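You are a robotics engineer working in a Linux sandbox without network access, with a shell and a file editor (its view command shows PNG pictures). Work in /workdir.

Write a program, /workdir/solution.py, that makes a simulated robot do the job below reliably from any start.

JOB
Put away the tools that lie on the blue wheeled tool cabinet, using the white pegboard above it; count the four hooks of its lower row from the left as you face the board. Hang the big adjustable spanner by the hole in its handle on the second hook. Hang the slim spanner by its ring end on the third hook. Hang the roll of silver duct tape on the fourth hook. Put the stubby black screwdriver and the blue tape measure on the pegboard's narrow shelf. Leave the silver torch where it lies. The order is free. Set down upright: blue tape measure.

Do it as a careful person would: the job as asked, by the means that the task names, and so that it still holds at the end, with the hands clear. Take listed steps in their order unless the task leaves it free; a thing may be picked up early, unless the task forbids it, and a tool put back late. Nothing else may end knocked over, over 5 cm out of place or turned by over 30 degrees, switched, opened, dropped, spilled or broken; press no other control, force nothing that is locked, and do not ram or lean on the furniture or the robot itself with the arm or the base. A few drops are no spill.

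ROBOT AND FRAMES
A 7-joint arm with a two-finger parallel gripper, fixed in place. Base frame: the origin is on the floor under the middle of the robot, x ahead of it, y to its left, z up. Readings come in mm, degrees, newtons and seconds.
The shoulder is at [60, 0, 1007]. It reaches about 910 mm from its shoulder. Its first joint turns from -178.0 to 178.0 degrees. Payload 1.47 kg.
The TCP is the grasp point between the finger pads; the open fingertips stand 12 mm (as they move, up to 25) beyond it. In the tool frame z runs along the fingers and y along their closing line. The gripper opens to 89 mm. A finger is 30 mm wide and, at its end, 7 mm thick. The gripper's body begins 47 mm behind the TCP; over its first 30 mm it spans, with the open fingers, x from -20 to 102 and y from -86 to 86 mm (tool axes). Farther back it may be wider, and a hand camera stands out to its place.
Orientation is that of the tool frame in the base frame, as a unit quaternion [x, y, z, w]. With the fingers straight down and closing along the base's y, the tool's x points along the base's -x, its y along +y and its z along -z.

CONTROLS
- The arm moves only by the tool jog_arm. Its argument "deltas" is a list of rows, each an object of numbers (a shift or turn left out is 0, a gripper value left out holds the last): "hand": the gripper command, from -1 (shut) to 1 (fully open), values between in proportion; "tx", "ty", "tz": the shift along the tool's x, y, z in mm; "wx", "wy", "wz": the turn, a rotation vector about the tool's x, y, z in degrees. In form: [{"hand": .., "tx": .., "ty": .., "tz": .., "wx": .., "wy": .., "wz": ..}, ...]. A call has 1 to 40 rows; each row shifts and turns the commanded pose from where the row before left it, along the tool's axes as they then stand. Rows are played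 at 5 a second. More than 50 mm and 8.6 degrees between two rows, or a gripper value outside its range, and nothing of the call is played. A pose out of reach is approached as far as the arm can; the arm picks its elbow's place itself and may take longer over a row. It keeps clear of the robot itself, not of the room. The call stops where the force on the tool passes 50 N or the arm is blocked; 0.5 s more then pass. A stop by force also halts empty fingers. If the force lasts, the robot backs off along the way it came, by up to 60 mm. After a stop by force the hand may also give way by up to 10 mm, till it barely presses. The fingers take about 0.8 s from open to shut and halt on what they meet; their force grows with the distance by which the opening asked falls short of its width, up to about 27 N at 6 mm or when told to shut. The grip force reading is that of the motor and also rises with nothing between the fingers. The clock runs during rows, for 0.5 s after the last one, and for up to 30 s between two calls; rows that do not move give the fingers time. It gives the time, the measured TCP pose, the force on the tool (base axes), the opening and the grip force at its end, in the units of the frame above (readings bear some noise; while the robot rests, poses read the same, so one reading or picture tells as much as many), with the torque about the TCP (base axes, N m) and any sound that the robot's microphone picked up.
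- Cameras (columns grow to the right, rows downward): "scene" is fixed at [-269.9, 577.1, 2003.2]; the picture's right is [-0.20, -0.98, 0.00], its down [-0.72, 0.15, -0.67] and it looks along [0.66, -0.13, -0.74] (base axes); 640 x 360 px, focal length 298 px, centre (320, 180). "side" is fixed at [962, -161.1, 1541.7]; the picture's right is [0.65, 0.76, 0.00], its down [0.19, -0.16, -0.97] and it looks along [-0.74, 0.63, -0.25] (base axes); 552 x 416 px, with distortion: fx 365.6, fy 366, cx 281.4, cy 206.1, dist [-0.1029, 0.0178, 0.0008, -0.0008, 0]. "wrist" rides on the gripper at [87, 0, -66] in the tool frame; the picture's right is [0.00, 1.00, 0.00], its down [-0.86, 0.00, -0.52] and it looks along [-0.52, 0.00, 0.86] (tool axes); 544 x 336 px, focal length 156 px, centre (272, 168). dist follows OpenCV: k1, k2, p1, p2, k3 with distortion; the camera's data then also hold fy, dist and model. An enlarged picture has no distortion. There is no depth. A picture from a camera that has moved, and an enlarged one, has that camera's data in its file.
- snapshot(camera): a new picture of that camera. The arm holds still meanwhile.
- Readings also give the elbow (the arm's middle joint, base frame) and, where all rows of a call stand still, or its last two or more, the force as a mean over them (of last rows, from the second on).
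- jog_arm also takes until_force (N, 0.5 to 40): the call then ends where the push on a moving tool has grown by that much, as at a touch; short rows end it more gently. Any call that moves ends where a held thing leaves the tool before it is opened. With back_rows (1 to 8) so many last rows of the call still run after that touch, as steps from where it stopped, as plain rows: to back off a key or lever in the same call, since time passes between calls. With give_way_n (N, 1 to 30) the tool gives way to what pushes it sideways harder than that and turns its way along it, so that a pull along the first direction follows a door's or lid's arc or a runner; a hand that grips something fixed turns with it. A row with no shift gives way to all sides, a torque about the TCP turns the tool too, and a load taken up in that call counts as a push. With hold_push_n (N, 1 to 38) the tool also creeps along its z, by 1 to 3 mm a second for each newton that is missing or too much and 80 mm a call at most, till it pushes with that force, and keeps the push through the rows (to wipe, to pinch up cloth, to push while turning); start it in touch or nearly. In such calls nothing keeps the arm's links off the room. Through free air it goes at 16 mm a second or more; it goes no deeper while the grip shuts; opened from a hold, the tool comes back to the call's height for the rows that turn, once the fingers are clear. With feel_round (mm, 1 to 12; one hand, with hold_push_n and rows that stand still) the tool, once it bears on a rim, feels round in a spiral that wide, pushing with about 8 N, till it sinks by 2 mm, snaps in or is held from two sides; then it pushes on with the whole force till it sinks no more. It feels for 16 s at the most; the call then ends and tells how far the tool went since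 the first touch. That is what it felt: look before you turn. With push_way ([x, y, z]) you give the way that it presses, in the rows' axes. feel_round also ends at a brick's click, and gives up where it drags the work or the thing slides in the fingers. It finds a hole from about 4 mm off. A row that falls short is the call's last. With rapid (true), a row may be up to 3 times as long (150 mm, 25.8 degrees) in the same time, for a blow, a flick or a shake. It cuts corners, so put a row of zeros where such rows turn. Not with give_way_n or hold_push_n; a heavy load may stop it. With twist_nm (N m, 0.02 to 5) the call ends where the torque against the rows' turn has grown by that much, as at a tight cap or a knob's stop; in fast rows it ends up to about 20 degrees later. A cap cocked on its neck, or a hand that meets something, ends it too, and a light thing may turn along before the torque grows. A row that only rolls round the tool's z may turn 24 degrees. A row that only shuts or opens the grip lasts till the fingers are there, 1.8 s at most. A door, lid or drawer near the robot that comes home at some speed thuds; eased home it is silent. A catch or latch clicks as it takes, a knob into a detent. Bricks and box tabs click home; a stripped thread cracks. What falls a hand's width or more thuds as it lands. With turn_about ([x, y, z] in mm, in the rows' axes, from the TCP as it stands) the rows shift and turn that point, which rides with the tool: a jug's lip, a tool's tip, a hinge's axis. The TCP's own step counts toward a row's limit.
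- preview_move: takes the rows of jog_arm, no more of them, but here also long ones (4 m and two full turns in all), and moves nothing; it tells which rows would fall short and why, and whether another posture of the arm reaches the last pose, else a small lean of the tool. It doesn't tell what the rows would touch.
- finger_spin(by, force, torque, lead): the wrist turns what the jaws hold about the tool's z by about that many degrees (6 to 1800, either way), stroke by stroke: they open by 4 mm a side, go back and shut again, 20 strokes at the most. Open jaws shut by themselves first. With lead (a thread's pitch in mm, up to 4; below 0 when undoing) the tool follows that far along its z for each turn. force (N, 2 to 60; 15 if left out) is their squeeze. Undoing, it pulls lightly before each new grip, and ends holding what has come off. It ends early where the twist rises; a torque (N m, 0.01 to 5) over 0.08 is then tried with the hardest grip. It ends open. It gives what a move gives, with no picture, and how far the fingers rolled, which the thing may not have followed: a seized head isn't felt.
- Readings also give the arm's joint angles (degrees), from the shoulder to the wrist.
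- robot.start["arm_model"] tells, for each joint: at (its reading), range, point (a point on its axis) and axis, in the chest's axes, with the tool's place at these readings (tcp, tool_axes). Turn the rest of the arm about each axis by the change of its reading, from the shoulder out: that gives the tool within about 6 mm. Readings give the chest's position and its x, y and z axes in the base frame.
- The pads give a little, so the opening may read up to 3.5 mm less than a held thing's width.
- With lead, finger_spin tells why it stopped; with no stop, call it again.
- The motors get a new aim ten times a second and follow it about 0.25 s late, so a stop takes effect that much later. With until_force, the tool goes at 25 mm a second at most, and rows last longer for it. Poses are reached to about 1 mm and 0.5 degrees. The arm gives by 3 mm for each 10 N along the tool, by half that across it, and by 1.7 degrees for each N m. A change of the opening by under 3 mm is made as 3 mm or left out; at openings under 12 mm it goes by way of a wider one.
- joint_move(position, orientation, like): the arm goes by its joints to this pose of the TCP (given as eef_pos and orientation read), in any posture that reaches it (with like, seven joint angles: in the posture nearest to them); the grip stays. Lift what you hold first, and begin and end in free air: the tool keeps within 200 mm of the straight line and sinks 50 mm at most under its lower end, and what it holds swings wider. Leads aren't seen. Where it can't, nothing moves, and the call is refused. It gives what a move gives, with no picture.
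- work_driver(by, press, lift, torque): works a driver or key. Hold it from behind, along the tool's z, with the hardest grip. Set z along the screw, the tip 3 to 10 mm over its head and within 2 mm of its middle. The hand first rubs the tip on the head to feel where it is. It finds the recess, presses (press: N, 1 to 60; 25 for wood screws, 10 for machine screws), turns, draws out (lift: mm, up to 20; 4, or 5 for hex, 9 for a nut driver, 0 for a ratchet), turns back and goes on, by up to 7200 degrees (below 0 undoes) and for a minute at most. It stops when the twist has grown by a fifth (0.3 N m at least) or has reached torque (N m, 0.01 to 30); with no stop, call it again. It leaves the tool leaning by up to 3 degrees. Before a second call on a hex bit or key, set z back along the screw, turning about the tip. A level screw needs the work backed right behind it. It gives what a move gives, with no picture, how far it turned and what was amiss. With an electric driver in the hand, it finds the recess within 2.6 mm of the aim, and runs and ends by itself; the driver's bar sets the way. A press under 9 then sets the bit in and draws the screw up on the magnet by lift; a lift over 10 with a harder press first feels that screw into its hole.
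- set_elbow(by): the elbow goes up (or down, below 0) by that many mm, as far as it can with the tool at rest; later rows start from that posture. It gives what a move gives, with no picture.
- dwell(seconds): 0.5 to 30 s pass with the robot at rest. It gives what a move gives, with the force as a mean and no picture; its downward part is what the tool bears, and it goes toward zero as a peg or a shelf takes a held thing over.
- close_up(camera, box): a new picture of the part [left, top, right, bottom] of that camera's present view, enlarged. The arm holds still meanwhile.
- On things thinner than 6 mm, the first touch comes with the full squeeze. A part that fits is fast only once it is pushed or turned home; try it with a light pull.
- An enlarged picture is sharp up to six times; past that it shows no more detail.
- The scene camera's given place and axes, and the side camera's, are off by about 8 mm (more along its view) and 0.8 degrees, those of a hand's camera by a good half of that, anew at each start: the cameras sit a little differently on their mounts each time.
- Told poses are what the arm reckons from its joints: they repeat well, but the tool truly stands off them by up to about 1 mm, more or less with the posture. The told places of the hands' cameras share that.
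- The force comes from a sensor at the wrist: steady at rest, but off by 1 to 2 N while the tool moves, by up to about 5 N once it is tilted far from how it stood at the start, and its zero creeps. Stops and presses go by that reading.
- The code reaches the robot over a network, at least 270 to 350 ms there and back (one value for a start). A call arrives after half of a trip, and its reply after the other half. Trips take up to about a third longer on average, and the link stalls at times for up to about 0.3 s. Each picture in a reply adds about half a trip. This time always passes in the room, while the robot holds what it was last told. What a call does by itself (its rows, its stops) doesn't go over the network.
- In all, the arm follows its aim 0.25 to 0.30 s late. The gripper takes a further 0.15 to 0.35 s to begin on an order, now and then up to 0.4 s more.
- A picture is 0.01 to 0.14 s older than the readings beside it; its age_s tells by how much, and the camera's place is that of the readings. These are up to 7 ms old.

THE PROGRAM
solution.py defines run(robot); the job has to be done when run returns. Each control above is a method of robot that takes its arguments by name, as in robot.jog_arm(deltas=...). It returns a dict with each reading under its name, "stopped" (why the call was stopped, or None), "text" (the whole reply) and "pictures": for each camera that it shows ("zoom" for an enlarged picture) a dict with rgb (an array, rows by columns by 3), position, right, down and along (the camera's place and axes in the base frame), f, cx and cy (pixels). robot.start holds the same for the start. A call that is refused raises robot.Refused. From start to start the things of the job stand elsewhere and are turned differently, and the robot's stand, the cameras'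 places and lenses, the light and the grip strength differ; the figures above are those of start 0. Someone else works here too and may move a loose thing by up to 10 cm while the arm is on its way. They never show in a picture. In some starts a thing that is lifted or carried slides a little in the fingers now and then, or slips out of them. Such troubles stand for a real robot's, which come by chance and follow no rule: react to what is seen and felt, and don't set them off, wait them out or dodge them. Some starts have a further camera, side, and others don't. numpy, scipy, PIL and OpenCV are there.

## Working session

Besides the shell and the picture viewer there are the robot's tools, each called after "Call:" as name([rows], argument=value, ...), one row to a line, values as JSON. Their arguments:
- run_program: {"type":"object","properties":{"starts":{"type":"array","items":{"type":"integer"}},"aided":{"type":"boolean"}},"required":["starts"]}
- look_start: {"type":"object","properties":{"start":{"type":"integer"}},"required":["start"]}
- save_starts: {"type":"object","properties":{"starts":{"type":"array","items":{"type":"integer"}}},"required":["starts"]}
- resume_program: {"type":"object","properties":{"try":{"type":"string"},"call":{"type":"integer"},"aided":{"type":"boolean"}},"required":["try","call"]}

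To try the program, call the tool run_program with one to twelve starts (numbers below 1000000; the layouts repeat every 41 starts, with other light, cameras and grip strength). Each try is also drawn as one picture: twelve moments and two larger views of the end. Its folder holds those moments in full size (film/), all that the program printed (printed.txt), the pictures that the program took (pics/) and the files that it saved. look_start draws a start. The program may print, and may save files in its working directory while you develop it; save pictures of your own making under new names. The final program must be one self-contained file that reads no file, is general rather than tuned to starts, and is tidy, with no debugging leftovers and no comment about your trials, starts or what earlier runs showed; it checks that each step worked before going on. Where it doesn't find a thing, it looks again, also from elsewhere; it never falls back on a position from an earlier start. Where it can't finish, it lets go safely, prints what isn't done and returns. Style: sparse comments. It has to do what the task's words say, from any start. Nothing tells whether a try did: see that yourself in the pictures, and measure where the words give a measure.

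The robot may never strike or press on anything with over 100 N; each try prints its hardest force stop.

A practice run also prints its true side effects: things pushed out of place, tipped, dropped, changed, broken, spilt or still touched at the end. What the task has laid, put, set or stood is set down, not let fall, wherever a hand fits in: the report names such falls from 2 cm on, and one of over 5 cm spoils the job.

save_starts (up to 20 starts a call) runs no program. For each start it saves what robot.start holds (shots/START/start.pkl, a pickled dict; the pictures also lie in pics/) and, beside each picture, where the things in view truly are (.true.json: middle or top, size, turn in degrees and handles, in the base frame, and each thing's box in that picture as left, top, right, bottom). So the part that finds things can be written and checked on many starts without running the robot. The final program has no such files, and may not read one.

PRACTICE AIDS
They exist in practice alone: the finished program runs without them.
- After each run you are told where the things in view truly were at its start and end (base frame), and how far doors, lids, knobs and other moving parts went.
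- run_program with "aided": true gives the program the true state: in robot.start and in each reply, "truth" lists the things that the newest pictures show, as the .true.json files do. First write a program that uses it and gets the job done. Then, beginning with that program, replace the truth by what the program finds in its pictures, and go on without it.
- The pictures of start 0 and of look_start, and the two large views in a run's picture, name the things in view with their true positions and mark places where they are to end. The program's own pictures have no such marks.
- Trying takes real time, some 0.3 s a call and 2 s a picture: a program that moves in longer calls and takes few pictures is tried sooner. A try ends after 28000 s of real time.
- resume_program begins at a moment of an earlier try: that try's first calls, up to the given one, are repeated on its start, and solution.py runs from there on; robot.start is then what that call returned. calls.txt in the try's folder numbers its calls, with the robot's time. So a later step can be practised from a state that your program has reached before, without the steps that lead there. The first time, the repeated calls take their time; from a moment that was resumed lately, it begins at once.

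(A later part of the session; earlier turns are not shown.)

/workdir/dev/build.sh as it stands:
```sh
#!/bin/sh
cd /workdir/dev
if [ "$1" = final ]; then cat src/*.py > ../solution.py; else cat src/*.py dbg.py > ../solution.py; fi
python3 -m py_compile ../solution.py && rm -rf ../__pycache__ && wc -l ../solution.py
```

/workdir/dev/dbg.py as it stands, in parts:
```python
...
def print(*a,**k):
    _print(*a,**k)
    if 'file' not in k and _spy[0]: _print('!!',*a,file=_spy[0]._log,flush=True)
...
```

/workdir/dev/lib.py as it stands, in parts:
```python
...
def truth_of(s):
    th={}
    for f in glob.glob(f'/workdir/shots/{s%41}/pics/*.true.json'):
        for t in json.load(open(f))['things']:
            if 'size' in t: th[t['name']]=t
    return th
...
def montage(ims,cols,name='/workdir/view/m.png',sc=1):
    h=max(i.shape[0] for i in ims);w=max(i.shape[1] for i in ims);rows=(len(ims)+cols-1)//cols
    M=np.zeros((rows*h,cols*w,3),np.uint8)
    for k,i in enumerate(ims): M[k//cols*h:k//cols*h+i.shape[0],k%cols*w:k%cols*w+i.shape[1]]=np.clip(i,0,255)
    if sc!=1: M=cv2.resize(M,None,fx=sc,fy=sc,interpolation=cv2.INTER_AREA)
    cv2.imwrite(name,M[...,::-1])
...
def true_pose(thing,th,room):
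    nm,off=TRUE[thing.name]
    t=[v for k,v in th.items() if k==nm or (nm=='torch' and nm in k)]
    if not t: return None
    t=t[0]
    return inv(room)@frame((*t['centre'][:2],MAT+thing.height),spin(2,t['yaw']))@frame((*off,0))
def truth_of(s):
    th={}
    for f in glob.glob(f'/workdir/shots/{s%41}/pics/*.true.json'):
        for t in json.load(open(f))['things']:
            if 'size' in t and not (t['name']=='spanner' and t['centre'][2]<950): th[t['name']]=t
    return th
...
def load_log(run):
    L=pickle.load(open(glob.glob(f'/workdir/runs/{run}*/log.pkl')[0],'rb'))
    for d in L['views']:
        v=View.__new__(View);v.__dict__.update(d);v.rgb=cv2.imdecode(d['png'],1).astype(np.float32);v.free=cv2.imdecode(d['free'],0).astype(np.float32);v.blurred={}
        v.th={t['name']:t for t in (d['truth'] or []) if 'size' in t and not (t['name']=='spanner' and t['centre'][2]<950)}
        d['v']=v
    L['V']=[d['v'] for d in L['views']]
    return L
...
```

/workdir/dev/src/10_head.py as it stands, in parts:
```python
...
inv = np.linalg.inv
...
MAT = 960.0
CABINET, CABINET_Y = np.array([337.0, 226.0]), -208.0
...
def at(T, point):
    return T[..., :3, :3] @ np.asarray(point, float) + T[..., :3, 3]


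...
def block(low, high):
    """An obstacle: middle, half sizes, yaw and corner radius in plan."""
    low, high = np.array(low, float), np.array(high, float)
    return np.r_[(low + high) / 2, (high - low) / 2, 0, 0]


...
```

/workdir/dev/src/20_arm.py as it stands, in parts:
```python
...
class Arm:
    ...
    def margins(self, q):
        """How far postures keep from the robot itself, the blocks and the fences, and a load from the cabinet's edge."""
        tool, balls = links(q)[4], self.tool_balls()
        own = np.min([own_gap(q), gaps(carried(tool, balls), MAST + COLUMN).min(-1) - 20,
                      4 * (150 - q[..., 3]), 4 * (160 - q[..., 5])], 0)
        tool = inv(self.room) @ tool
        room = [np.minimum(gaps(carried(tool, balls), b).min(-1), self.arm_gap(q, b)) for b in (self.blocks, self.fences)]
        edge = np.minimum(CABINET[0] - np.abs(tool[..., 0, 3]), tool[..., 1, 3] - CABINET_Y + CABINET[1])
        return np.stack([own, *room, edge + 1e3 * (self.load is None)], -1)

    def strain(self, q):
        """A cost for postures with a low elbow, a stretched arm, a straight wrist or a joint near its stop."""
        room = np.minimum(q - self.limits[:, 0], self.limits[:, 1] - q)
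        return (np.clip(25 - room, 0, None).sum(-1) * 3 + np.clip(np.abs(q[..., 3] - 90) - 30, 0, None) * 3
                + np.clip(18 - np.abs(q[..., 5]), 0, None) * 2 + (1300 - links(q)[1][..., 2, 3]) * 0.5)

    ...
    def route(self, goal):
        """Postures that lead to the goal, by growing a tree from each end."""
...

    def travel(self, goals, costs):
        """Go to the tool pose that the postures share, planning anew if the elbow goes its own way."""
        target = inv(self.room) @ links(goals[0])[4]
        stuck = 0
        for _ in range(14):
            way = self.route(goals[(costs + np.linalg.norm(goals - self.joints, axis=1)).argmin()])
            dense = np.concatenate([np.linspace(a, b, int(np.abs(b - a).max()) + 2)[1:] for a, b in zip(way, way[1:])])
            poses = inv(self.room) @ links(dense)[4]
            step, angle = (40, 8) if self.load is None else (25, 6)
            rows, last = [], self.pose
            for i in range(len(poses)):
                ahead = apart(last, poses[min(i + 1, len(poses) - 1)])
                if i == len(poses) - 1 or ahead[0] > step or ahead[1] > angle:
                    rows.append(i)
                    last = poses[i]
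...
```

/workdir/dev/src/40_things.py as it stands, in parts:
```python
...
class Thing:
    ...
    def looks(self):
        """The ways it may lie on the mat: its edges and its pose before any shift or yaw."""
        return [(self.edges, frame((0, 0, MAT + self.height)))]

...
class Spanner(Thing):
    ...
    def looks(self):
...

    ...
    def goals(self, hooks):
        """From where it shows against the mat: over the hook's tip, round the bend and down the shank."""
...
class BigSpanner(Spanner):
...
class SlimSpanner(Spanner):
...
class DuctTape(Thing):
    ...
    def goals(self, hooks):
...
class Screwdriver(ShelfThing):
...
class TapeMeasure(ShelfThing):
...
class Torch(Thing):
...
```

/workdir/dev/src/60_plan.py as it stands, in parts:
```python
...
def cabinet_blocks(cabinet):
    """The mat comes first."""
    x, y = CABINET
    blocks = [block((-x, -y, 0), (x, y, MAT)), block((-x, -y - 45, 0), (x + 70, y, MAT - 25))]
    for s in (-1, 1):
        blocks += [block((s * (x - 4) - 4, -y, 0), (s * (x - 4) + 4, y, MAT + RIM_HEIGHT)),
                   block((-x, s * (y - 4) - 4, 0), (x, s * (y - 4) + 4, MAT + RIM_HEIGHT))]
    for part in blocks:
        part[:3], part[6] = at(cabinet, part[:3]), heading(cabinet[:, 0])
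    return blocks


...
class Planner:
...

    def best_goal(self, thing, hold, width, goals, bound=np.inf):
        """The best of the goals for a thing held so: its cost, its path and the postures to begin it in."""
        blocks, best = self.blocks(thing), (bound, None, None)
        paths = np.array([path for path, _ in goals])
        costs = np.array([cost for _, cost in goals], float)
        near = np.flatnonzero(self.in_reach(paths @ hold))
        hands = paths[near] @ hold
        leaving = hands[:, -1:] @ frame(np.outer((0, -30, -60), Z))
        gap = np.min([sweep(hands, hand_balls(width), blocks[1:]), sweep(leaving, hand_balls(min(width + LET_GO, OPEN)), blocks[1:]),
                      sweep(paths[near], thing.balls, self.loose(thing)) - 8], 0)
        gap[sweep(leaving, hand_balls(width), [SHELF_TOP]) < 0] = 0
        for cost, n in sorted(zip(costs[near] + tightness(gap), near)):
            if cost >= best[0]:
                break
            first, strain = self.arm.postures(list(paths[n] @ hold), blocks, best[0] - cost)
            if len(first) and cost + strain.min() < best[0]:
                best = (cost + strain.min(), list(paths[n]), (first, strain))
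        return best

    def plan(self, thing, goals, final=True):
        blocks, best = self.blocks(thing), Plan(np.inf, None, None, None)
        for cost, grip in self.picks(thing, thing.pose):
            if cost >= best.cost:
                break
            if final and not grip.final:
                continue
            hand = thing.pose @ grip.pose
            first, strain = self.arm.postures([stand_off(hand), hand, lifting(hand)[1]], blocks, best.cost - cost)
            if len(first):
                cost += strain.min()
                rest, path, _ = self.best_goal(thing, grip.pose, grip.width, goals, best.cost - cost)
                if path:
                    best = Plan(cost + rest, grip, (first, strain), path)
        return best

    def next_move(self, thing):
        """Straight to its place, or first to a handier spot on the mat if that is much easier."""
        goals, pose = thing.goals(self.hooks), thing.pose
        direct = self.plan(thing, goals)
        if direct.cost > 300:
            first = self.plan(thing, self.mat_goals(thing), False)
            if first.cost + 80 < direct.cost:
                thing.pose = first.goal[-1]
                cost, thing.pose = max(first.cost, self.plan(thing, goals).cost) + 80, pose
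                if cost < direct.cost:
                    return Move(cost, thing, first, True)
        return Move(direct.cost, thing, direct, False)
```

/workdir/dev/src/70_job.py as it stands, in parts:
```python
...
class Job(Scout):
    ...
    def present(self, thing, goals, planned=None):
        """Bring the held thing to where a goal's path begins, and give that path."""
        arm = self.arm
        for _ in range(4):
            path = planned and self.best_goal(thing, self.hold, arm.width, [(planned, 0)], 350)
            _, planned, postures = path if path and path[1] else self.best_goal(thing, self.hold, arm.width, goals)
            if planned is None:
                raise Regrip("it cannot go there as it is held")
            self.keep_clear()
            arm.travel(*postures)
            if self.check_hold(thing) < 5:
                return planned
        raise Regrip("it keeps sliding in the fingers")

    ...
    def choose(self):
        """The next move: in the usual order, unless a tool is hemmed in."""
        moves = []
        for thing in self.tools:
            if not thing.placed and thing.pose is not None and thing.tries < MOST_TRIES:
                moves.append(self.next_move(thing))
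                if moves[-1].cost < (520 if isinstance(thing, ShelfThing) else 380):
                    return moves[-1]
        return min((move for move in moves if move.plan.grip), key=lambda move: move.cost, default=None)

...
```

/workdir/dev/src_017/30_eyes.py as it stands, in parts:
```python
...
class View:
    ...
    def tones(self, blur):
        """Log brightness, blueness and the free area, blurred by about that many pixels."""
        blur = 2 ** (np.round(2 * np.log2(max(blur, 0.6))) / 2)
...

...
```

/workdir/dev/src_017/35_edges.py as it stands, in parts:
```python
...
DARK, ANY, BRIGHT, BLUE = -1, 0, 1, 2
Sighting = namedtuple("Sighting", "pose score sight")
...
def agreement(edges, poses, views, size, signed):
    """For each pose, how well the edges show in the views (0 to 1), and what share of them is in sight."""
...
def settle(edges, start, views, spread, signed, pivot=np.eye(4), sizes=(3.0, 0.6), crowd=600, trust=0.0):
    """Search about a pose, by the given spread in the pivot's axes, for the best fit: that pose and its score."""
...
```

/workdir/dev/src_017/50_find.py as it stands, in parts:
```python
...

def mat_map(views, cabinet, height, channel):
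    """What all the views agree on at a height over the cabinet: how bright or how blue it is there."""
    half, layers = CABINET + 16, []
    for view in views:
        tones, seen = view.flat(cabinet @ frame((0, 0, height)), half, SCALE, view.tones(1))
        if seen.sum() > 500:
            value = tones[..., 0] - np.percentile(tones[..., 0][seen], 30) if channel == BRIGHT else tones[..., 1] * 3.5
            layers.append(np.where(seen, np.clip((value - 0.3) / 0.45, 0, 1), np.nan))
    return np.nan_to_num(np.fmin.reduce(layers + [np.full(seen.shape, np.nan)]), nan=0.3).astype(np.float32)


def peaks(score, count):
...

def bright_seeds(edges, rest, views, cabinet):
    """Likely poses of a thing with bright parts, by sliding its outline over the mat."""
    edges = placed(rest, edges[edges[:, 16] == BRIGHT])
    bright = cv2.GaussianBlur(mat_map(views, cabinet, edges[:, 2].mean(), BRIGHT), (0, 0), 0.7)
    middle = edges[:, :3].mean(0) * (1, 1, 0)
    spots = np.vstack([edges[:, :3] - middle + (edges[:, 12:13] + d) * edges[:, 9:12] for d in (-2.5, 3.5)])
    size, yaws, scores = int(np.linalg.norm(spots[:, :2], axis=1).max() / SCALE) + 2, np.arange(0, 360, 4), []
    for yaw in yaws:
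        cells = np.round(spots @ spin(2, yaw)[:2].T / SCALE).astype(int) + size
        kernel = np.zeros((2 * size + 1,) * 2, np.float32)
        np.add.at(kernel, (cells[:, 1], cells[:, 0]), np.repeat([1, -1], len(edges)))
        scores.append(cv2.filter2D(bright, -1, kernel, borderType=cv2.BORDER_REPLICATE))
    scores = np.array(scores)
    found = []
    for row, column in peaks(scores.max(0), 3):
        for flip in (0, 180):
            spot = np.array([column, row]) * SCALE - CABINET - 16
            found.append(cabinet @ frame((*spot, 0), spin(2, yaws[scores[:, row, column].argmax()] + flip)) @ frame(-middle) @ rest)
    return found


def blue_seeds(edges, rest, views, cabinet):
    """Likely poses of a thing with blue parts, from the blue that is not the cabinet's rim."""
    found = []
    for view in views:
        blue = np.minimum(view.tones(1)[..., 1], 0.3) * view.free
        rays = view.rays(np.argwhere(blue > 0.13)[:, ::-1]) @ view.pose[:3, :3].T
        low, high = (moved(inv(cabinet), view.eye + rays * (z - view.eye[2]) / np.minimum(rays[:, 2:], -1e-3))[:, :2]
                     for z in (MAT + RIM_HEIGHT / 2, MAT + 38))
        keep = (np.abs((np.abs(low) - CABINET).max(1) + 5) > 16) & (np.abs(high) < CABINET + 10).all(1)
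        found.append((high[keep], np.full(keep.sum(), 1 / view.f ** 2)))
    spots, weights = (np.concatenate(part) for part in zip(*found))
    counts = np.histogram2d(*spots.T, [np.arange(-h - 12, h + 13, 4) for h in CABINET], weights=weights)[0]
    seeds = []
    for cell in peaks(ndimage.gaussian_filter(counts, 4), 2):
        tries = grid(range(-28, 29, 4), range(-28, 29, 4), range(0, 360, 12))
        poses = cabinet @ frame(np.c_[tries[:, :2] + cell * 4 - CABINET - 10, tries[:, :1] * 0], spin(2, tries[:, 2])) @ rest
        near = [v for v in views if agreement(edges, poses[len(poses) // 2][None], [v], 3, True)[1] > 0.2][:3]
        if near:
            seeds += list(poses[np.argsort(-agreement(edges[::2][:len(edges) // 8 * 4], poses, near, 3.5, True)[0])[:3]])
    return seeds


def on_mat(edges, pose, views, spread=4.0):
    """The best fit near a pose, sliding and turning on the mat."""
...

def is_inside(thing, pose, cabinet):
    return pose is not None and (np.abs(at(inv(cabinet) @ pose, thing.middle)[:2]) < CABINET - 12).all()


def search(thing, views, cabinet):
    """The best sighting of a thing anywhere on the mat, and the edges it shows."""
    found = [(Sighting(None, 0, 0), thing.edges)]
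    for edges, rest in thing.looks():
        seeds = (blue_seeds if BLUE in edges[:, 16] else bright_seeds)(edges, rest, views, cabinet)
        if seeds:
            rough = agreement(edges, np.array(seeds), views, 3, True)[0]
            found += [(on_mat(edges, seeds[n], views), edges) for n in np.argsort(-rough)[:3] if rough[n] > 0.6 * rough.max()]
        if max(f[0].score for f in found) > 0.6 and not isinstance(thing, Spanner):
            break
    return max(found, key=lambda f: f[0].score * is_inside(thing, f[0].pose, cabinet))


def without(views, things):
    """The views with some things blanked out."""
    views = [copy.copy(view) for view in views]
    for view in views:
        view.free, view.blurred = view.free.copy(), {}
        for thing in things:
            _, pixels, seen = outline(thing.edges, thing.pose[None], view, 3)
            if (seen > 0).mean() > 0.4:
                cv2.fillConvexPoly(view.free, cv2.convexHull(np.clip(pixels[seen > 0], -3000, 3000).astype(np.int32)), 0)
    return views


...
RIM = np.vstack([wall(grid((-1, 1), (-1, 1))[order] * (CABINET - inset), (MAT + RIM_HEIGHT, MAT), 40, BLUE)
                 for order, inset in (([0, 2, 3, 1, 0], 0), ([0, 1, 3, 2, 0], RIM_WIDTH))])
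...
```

View /workdir/view/m.png

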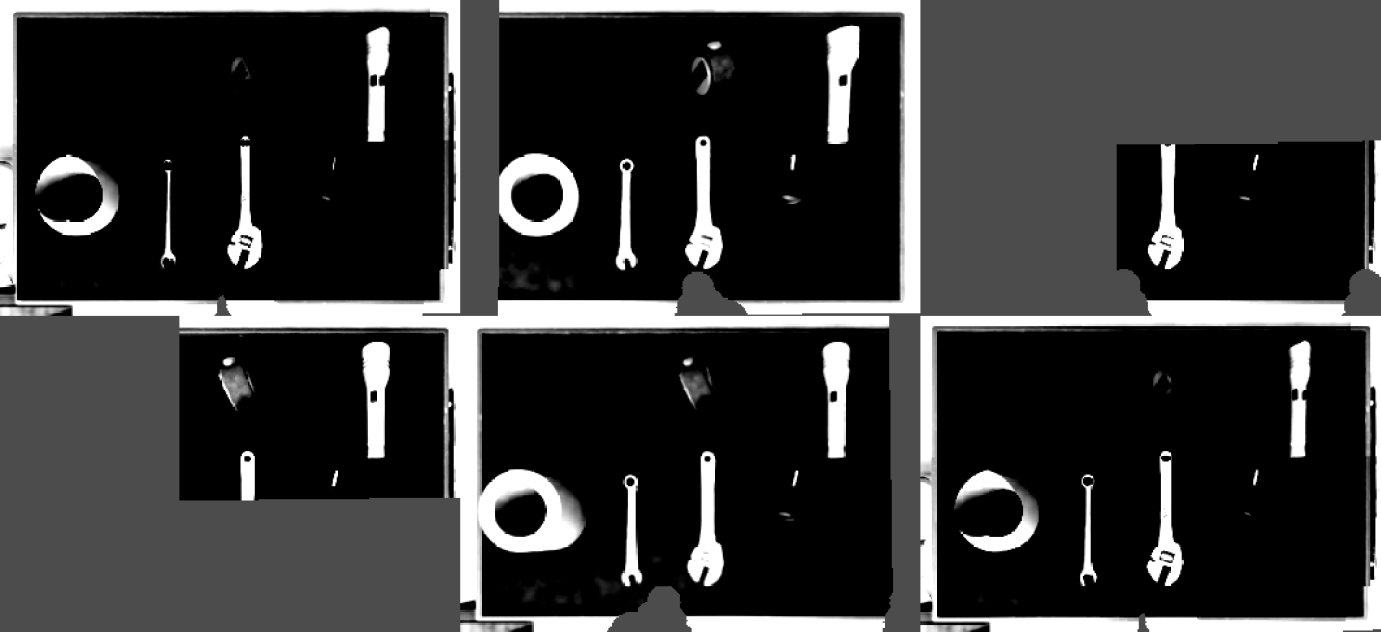

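```bash
cd /workdir/dev; python3 - <<'EOF'
p='/workdir/dev/src/50_find.py';s=open(p).read()
s=s.replace('''def mat_map(views, cabinet, height, channel):
    """What all the views agree on at a height over the cabinet: how bright or how blue it is there."""''','''def mat_map(views, cabinet, height):
    """How bright all the views agree that it is at a height over the cabinet."""''')
s=s.replace('''            value = tones[..., 0] - np.percentile(tones[..., 0][seen], 30) if channel == BRIGHT else tones[..., 1] * 3.5
''','''            value = tones[..., 0] - np.percentile(tones[..., 0][seen], 30)
''')
s=s.replace('''    bright = cv2.GaussianBlur(mat_map(views, cabinet, edges[:, 2].mean(), BRIGHT), (0, 0), 0.7)
''','''    bright = np.max([mat_map(views, cabinet, edges[:, 2].mean() + d) for d in (-8, -4, 0, 4)], 0)
    bright = cv2.GaussianBlur(bright, (0, 0), 0.7)
''')
s=s.replace('''    scores = np.array(scores)
    found = []
    for row, column in peaks(scores.max(0), 3):''','''    scores = np.array(scores) * np.pad(np.ones(np.subtract(bright.shape, 26)), 13)
    found = []
    for row, column in peaks(scores.max(0), 5):''')
open(p,'w').write(s)
p='/workdir/dev/src/60_plan.py';s=open(p).read()
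s=s.replace("block((-x, -y - 45, 0), (x + 70, y, MAT - 25))","block((-x, -y - 60, 0), (x + 70, y, MAT - 25))")
open(p,'w').write(s)
EOF
cat > t_survey.py <<'EOF'
exec(open('/workdir/dev/lib.py').read())
# replays every logged survey from scratch and compares with the truth
for run in sorted(sum([glob.glob(f'/workdir/runs/{r}*') for r in sys.argv[1].split(',')],[])):
  L=load_log(os.path.basename(run));V=[v for v in L['V'] if v.where[1].startswith('mat_views')]
  for k in range(0,len(V)-5,6):
    views=V[k:k+6];th={}
    for v in views: th.update(v.th)
    cab=settle(RIM,views[0].cabinet,views,(5,4,0,0,0,.5),True,views[0].cabinet,(5,1.5),150).pose
    found=[];line=f'{os.path.basename(run)[4:]:8s}{views[0].id:3d}';t0=time.time()
    for t in [BigSpanner(),SlimSpanner(),DuctTape(),Torch(),TapeMeasure(),Screwdriver()]:
        if views[0].things[t.name][1]: continue
        T=true_pose(t,th,views[0].room);r,e=search(t,without(views,found),cab)
        if r.score>0.48: t.pose,t.edges=r.pose,e;found.append(t)
        d=np.linalg.norm((at(T,t.middle)-at(r.pose,t.middle))[:2]) if T is not None and r.pose is not None else np.nan
        line+=f' | {t.name[:4]} {d:3.0f} {r.score:.2f}{"!!!" if d>7 or r.score<0.55 else ""}'
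    print(line,f'{time.time()-t0:.0f}s',flush=True)
EOF
(timeout 570 python3 t_survey.py 019,015 > /tmp/a.txt 2>&1 & timeout 570 python3 t_survey.py 017,016 > /tmp/b.txt 2>&1; wait); cat /tmp/a.txt /tmp/b.txt
```

```text
start2    6 | adju   0 0.89 | slim   1 0.90 | duct   2 0.72 | torc   1 0.79 | tape   0 0.73 | scre   3 0.75 12s
start12   6 | adju   1 0.88 | slim   2 0.90 | duct   1 0.77 | torc   2 0.75 | tape   3 0.71 | scre   1 0.76 17s
start12  15 | adju   1 0.90 | slim   2 0.93 | duct   1 0.79 | torc   2 0.77 | tape   2 0.75 | scre   5 0.72 18s
start14   6 | adju   1 0.91 | slim   1 0.92 | duct   1 0.74 | torc   3 0.78 | tape   0 0.70 | scre   1 0.77 14s
start15   6 | adju   1 0.92 | slim   1 0.93 | duct   1 0.79 | torc   2 0.79 | tape   1 0.73 | scre   2 0.74 15s
start15  30 | adju   1 0.91 | slim   1 0.93 | torc   3 0.78 9s
start15  39 | adju   1 0.91 | slim   1 0.93 | torc   3 0.76 7s
start15  56 | slim   1 0.94 | torc   3 0.79 4s
start16   6 | adju   1 0.88 | slim   1 0.90 | duct   1 0.80 | torc   2 0.70 | tape   1 0.69 | scre   1 0.73 15s
start16  12 | adju   1 0.86 | slim   1 0.90 | duct   1 0.82 | torc   1 0.73 | tape   1 0.69 | scre   1 0.74 15s
start16  21 | adju   1 0.89 | slim   1 0.91 | duct   1 0.79 | torc   2 0.78 | tape   1 0.69 | scre   1 0.74 16s
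start16  27 | adju   1 0.87 | slim   1 0.90 | duct   1 0.81 | torc   2 0.75 | tape   0 0.70 | scre   1 0.75 17s
start16  58 | torc   2 0.79 | scre   1 0.72 3s
start16  64 | torc   1 0.76 | scre   1 0.75 3s
start16  74 | torc   2 0.78 | scre   1 0.72 3s
start16  80 | torc   2 0.77 | scre   1 0.75 3s
start6    6 | adju   2 0.87 | slim   2 0.88 | duct   1 0.76 | torc   4 0.78 | tape   2 0.69 | scre   2 0.79 15s
start6   44 | slim   2 0.91 | torc   4 0.80 7s
start9    6 | adju   3 0.90 | slim   2 0.90 | duct   2 0.64 | torc   5 0.77 | tape nan 0.00!!! | scre   1 0.75 16s
start9   12 | adju   2 0.86 | slim   1 0.87 | duct   2 0.70 | torc   3 0.81 | tape   1 0.62 | scre   3 0.71 15s
start9   39 | adju   3 0.84 | slim   2 0.89 | torc   4 0.78 10s
start1    6 | adju   1 0.87 | slim   2 0.85 | duct   1 0.68 | torc   1 0.76 | tape   2 0.71 | scre   2 0.82 13s
start1   12 | adju   1 0.85 | slim   2 0.87 | duct   1 0.71 | torc   2 0.77 | tape   1 0.74 | scre   3 0.83 15s
start1   42 | adju   2 0.85 | slim   2 0.86 | torc   2 0.79 9s
start3    6 | adju   2 0.83 | slim   1 0.90 | duct   1 0.60 | torc nan 0.70 | tape   1 0.72 | scre   1 0.74 16s
start3   23 | adju   1 0.84 | slim   1 0.85 | duct   0 0.75 | torc   1 0.75 13s
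start4    6 | adju   3 0.88 | slim   3 0.92 | duct   3 0.77 | torc   2 0.77 | tape   3 0.70 | scre   2 0.69 16s
start4   20 | adju   3 0.88 | slim   3 0.91 | duct   3 0.75 | torc   4 0.77 | tape   3 0.68 17s
start4   44 | slim   3 0.89 | torc   3 0.79 6s
start5    6 | adju   0 0.90 | slim   1 0.91 | duct   1 0.73 | torc   3 0.79 | tape   4 0.71 | scre   2 0.82 15s
start11   6 | adju   3 0.83 | slim   1 0.86 | duct   2 0.72 | torc   2 0.78 | tape   1 0.71 | scre   2 0.75 10s
start11  33 | adju   2 0.83 | slim   1 0.85 | torc   2 0.78 8s
start11  49 | slim   2 0.90 | torc   3 0.78 5s
start11  58 | slim   1 0.90 | torc   2 0.79 6s
start11  68 | slim   2 0.89 | torc   2 0.79 6s
start13   6 | adju   2 0.83 | slim   1 0.82 | duct   3 0.70 | torc   3 0.76 | tape   2 0.63 | scre   1 0.68 16s
start13  25 | adju   3 0.81 | slim   2 0.80 | duct   3 0.69 | torc   3 0.77 12s
start13  39 | adju   3 0.80 | slim   1 0.79 | torc   3 0.77 11s
start13  54 | slim   2 0.80 | torc   4 0.76 5s
start23   6 | adju   2 0.90 | slim   1 0.92 | duct   2 0.77 | torc nan 0.66 | tape   2 0.72 | scre   1 0.70 14s
start23  20 | adju   2 0.90 | slim   2 0.92 | duct   2 0.77 | torc   2 0.75 | tape   2 0.73 14s
start23  28 | adju   2 0.89 | slim   2 0.91 | duct   2 0.76 | torc   2 0.76 | tape   2 0.72 13s
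start23  47 | adju   2 0.89 | slim   2 0.91 | torc   2 0.75 7s
start6    6 | adju   3 0.88 | slim   2 0.88 | duct   1 0.76 | torc   5 0.77 | tape   2 0.70 | scre   1 0.79 15s
start6   49 | slim 136 0.28!!! | torc   3 0.79 5s
start6   55 | slim 141 0.31!!! | torc   3 0.78 6s
start7    6 | adju   1 0.84 | slim   1 0.95 | duct   1 0.79 | torc nan 0.74 | tape   1 0.75 | scre   2 0.78 19s
start8    6 | adju   2 0.84 | slim   1 0.90 | duct   1 0.65 | torc   3 0.73 | tape   1 0.66 | scre   1 0.75 13s
start8   31 | adju   1 0.88 | slim   2 0.89 | torc   2 0.76 8s
```

```bash
cd /workdir/dev; cat > t_tmp.py <<'EOF'
exec(open('/workdir/dev/lib.py').read())
L=load_log('019_start9');V=L['V'];views=V[6:12]
t=TapeMeasure();cab=V[12].cabinet;print(cab[:3,3],true_pose(t,truth_of(9),V[6].room)[:3,3])
for S in blue_seeds(*t.looks()[0],views,cab): print(S[:3,3].round())
ims=[]
for v in views:
    im=v.rgb.copy();im[(v.tones(1)[...,1]>0.13)&(v.free>0)]=(255,0,0);ims.append(im)
montage(ims,3,sc=0.9)
EOF
python3 t_tmp.py
```

```text
[   0.59 -208.13    0.  ] [-119.09  -84.44  993.5 ]
[-118.  -84.  994.]
[-118.  -80.  994.]
[-118.  -84.  994.]
[ 197. -460.  994.]
[ 201. -460.  994.]
[ 189. -460.  994.]
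```

View /workdir/view/m.png

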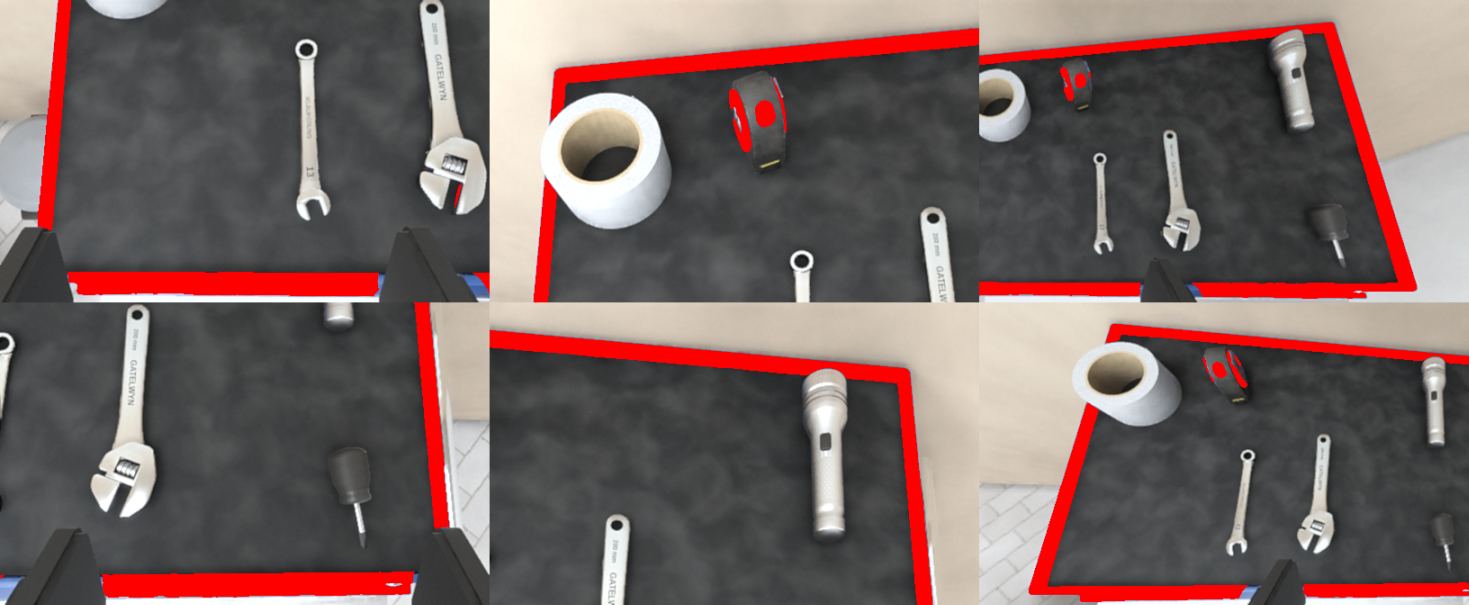

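```bash
cd /workdir/dev; python3 - <<'EOF'
p='/workdir/dev/src/50_find.py';s=open(p).read()
a=s.index('def is_inside');b=s.index('def without')
s=s[:a]+'''def search(thing, views, cabinet):
    """The best sighting of a thing anywhere on the mat, and the edges it shows."""
    def is_inside(pose):
        return (np.abs(at(inv(cabinet) @ pose, thing.middle)[:2]) < CABINET - 12).all()

    best = Sighting(None, 0, 0), thing.edges
    for edges, rest in thing.looks():
        seeds = list(filter(is_inside, (blue_seeds if BLUE in edges[:, 16] else bright_seeds)(edges, rest, views, cabinet)))
        rough = agreement(edges, np.array(seeds), views, 3, True)[0] if seeds else np.zeros(0)
        for n in np.argsort(-rough)[:3]:
            seen = on_mat(edges, seeds[n], views) if rough[n] > 0.6 * rough.max() else best[0]
            if seen.score > best[0].score and is_inside(seen.pose):
                best = seen, edges
        if best[0].score > 0.6 and not isinstance(thing, Spanner):
            break
    return best


'''+s[b:]
s=s.replace("peaks(ndimage.gaussian_filter(counts, 4), 2)","peaks(ndimage.gaussian_filter(counts, 4), 3)")
open(p,'w').write(s)

p='/workdir/dev/src/20_arm.py';s=open(p).read()
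s=s.replace('''        edge = np.minimum(CABINET[0] - np.abs(tool[..., 0, 3]), tool[..., 1, 3] - CABINET_Y + CABINET[1])
''','''        x, y, z = np.moveaxis(tool[..., :3, 3], -1, 0)
        edge = np.min([CABINET[0] - np.abs(x), y - CABINET_Y + CABINET[1], MAT + 500 - z], 0)
''')
s=s.replace('''and the fences, and a load from the cabinet's edge."""''','''and the fences, and how well a load keeps over the mat."""''')
s=s.replace('''            way = self.route(goals[(costs + np.linalg.norm(goals - self.joints, axis=1)).argmin()])
''','''            way = self.route(self.nearest(goals, costs))
''')
s=s.replace('''    def travel(self, goals, costs):''','''    def nearest(self, postures, costs):
        return postures[(costs + np.linalg.norm(postures - self.joints, axis=1)).argmin()]

    def travel(self, goals, costs):''')
open(p,'w').write(s)

p='/workdir/dev/src/60_plan.py';s=open(p).read()
s=s.replace("def best_goal(self, thing, hold, width, goals, bound=np.inf):","def best_goal(self, thing, hold, width, joints, goals, bound=np.inf):")
s=s.replace('''            if len(first) and cost + strain.min() < best[0]:
                best = (cost + strain.min(), list(paths[n]), (first, strain))
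''','''            cost += np.min(strain + 0.6 * np.clip(np.linalg.norm(first - joints, axis=1) - 130, 0, None), initial=np.inf)
            if cost < best[0]:
                best = (cost, list(paths[n]), (first, strain))
''')
s=s.replace("self.best_goal(thing, grip.pose, grip.width, goals, best.cost - cost)","self.best_goal(thing, grip.pose, grip.width, self.arm.nearest(first, strain), goals, best.cost - cost)")
s=s.replace("if direct.cost > 300:","if direct.cost > 340:")
open(p,'w').write(s)
p='/workdir/dev/src/70_job.py';s=open(p).read()
s=s.replace('''            path = planned and self.best_goal(thing, self.hold, arm.width, [(planned, 0)], 350)
            _, planned, postures = path if path and path[1] else self.best_goal(thing, self.hold, arm.width, goals)
''','''            held = thing, self.hold, arm.width, arm.joints
            path = planned and self.best_goal(*held, [(planned, 0)], 400)
            _, planned, postures = path if path and path[1] else self.best_goal(*held, goals)
''')
s=s.replace("(520 if isinstance(thing, ShelfThing) else 380)","(560 if isinstance(thing, ShelfThing) else 420)")
open(p,'w').write(s)
EOF
(timeout 570 python3 t_plan.py 0 1 2 3 4 5 6 7 8 9 10 11 12 13 14 15 16 17 18 19 > /tmp/a.txt 2>&1 &  timeout 570 python3 t_plan.py 20 21 22 23 24 25 26 27 28 29 30 31 32 33 34 35 36 37 38 39 > /tmp/b.txt 2>&1; wait); cat /tmp/a.txt /tmp/b.txt | sed 's/unknown .* | scre/scre/' | cut -c1-160
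```

```text
 0 me [ 192. -783.] scre 321@-12,-53 | tape 323@205,-90 | duct 164 | adju 226 | TURN slim 193 | slim 188 LEFT [] 26s
 1 me [ 192. -834.] scre 432@23,-53 | tape 385@205,0 | duct 242 | adju 157 | TURN slim 215 | slim 139 LEFT [] 20s
 2 me [  92. -733.] scre 220@-20,-32 | tape 210@-205,-170 | duct 159 | adju 164 | slim 237 LEFT [] 12s
 3 me [ -92. -733.] scre 251@-225,-32 | tape 221@0,-170 | duct 283 | adju 155 | slim 129 LEFT [] 9s
 4 me [ 107. -733.] scre 287@-20,-32 | tape 262@-205,10 | duct 137 | adju 73 | slim 88 LEFT [] 11s
 5 me [ -92. -733.] scre 263@-225,-32 | tape 279@0,-170 | duct 189 | adju 94 | TURN slim 145 | slim 130 LEFT [] 27s
 6 me [  50. -816.] scre 382@12,127 | tape 329@-205,120 | duct 158 | adju 118 | TURN slim 168 | slim 144 LEFT [] 21s
 7 me [ 150. -716.] scre 273@-20,-32 | tape 264@-205,120 | duct 101 | adju 178 | slim 116 LEFT [] 9s
 8 me [ 142. -783.] scre 318@-16,-42 | tape 254@-205,-50 | duct 294 | TURN adju 160 | adju 144 | slim 138 LEFT [] 18s
 9 me [ 150. -716.] scre 280@-20,-32 | tape 183@-205,-50 | duct 231 | adju 137 | slim 118 LEFT [] 9s
10 me [  50. -716.] scre 339@12,127 | duct 144 | tape 206@-205,0 | adju 137 | slim 135 LEFT [] 14s
11 me [   7. -733.] scre 237@-12,53 | TURN tape 319 | tape 200@-205,10 | duct 108 | adju 36 | slim 147 LEFT [] 15s
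12 me [  50. -816.] scre 423@12,127 | tape 249@-205,-70 | duct 161 | adju 120 | slim 173 LEFT [] 16s
13 me [ 293. -733.] scre 396@-20,-32 | tape 356@205,90 | duct 186 | adju 291 | slim 163 LEFT [] 18s
14 me [ 150. -816.] scre 358@12,127 | tape 300@205,170 | duct 179 | adju 134 | slim 156 LEFT [] 11s
15 me [ 150. -766.] scre 304@-16,-42 | tape 236@-205,130 | duct 162 | adju 87 | slim 118 LEFT [] 7s
16 me [ -42. -783.] scre 349@-23,127 | tape 172@-205,120 | duct 217 | adju 105 | slim 168 LEFT [] 23s
17 me [ 142. -783.] scre 300@12,127 | tape 279@-205,120 | duct 163 | adju 153 | slim 127 LEFT [] 15s
18 me [ 208. -733.] scre 235@-20,-32 | tape 271@-205,-50 | duct 298 | adju 103 | slim 87 LEFT [] 8s
19 me [ 107. -783.] scre 345@12,127 | tape 209@-205,-60 | duct 158 | adju 106 | slim 97 LEFT [] 14s
20 me [  42. -783.] scre 276@12,127 | tape 233@-205,110 | duct 275 | adju 196 | slim 158 LEFT [] 10s
21 me [ 208. -733.] scre 302@-20,-32 | tape 250@-205,-50 | duct 121 | adju 220 | slim 81 LEFT [] 9s
22 me [  -7. -733.] scre 217@-12,53 | tape 169@-205,-80 | duct 99 | adju 76 | slim 154 LEFT [] 13s
23 me [ 142. -783.] scre 302@-16,-42 | tape 306@205,-170 | duct 194 | adju 152 | slim 140 LEFT [] 15s
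24 me [ 142. -783.] scre 286@12,127 | tape 299@-205,-70 | duct 330 | adju 161 | slim 132 LEFT [] 8s
25 me [  50. -816.] scre 418@12,127 | tape 247@-205,-80 | duct 280 | adju 108 | slim 268 LEFT [] 12s
26 me [ 150. -816.] scre 331@12,127 | TURN tape 182 | tape 289@205,-90 | duct 268 | adju 155 | TURN slim 215 | slim 157 LEFT [] 31s
27 me [ 150. -716.] scre 211@-20,-32 | TURN tape 281 | tape 214@-205,10 | duct 86 | adju 148 | slim 246 LEFT [] 19s
28 me [ 243. -783.] scre 326@-12,-53 | tape 299@205,-170 | duct 217 | adju 270 | slim 166 LEFT [] 14s
29 me [ 150. -816.] scre 359@35,-90 | tape 367@205,0 | duct 119 | adju 147 | slim 156 LEFT [] 19s
30 me [  42. -783.] scre 448@12,127 | tape 178@-205,-90 | duct 113 | adju 206 | slim 178 LEFT [] 19s
31 me [ 208. -733.] scre 270@12,127 | tape 257@-205,-50 | duct 239 | adju 103 | slim 89 LEFT [] 7s
32 me [ 208. -733.] scre 267@-20,-32 | tape 202@-205,130 | duct 117 | adju 105 | slim 189 LEFT [] 9s
33 me [  92. -733.] scre 296@-20,-32 | tape 211@-205,120 | duct 119 | adju 148 | slim 277 LEFT [] 18s
34 me [   7. -733.] scre 237@12,127 | tape 269@-205,180 | duct 183 | adju 92 | slim 144 LEFT [] 8s
35 me [ 100. -716.] scre 209@12,127 | tape 260@-205,10 | duct 187 | adju 127 | slim 123 LEFT [] 11s
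36 me [ 142. -783.] scre 344@-16,-42 | tape 272@205,90 | duct 219 | adju 175 | slim 133 LEFT [] 13s
37 me [ 107. -733.] scre 227@-20,-32 | tape 183@-205,-50 | duct 103 | adju 57 | slim 115 LEFT [] 11s
38 me [  92. -733.] scre 263@-20,-32 | tape 229@-205,-80 | duct 245 | adju 168 | slim 212 LEFT [] 11s
39 me [  92. -733.] scre 306@-20,-32 | tape 150@-205,130 | duct 102 | adju 152 | slim 172 LEFT [] 17s
```

```bash
cd /workdir/dev; ./build.sh
```

```text
1704 ../solution.py
```

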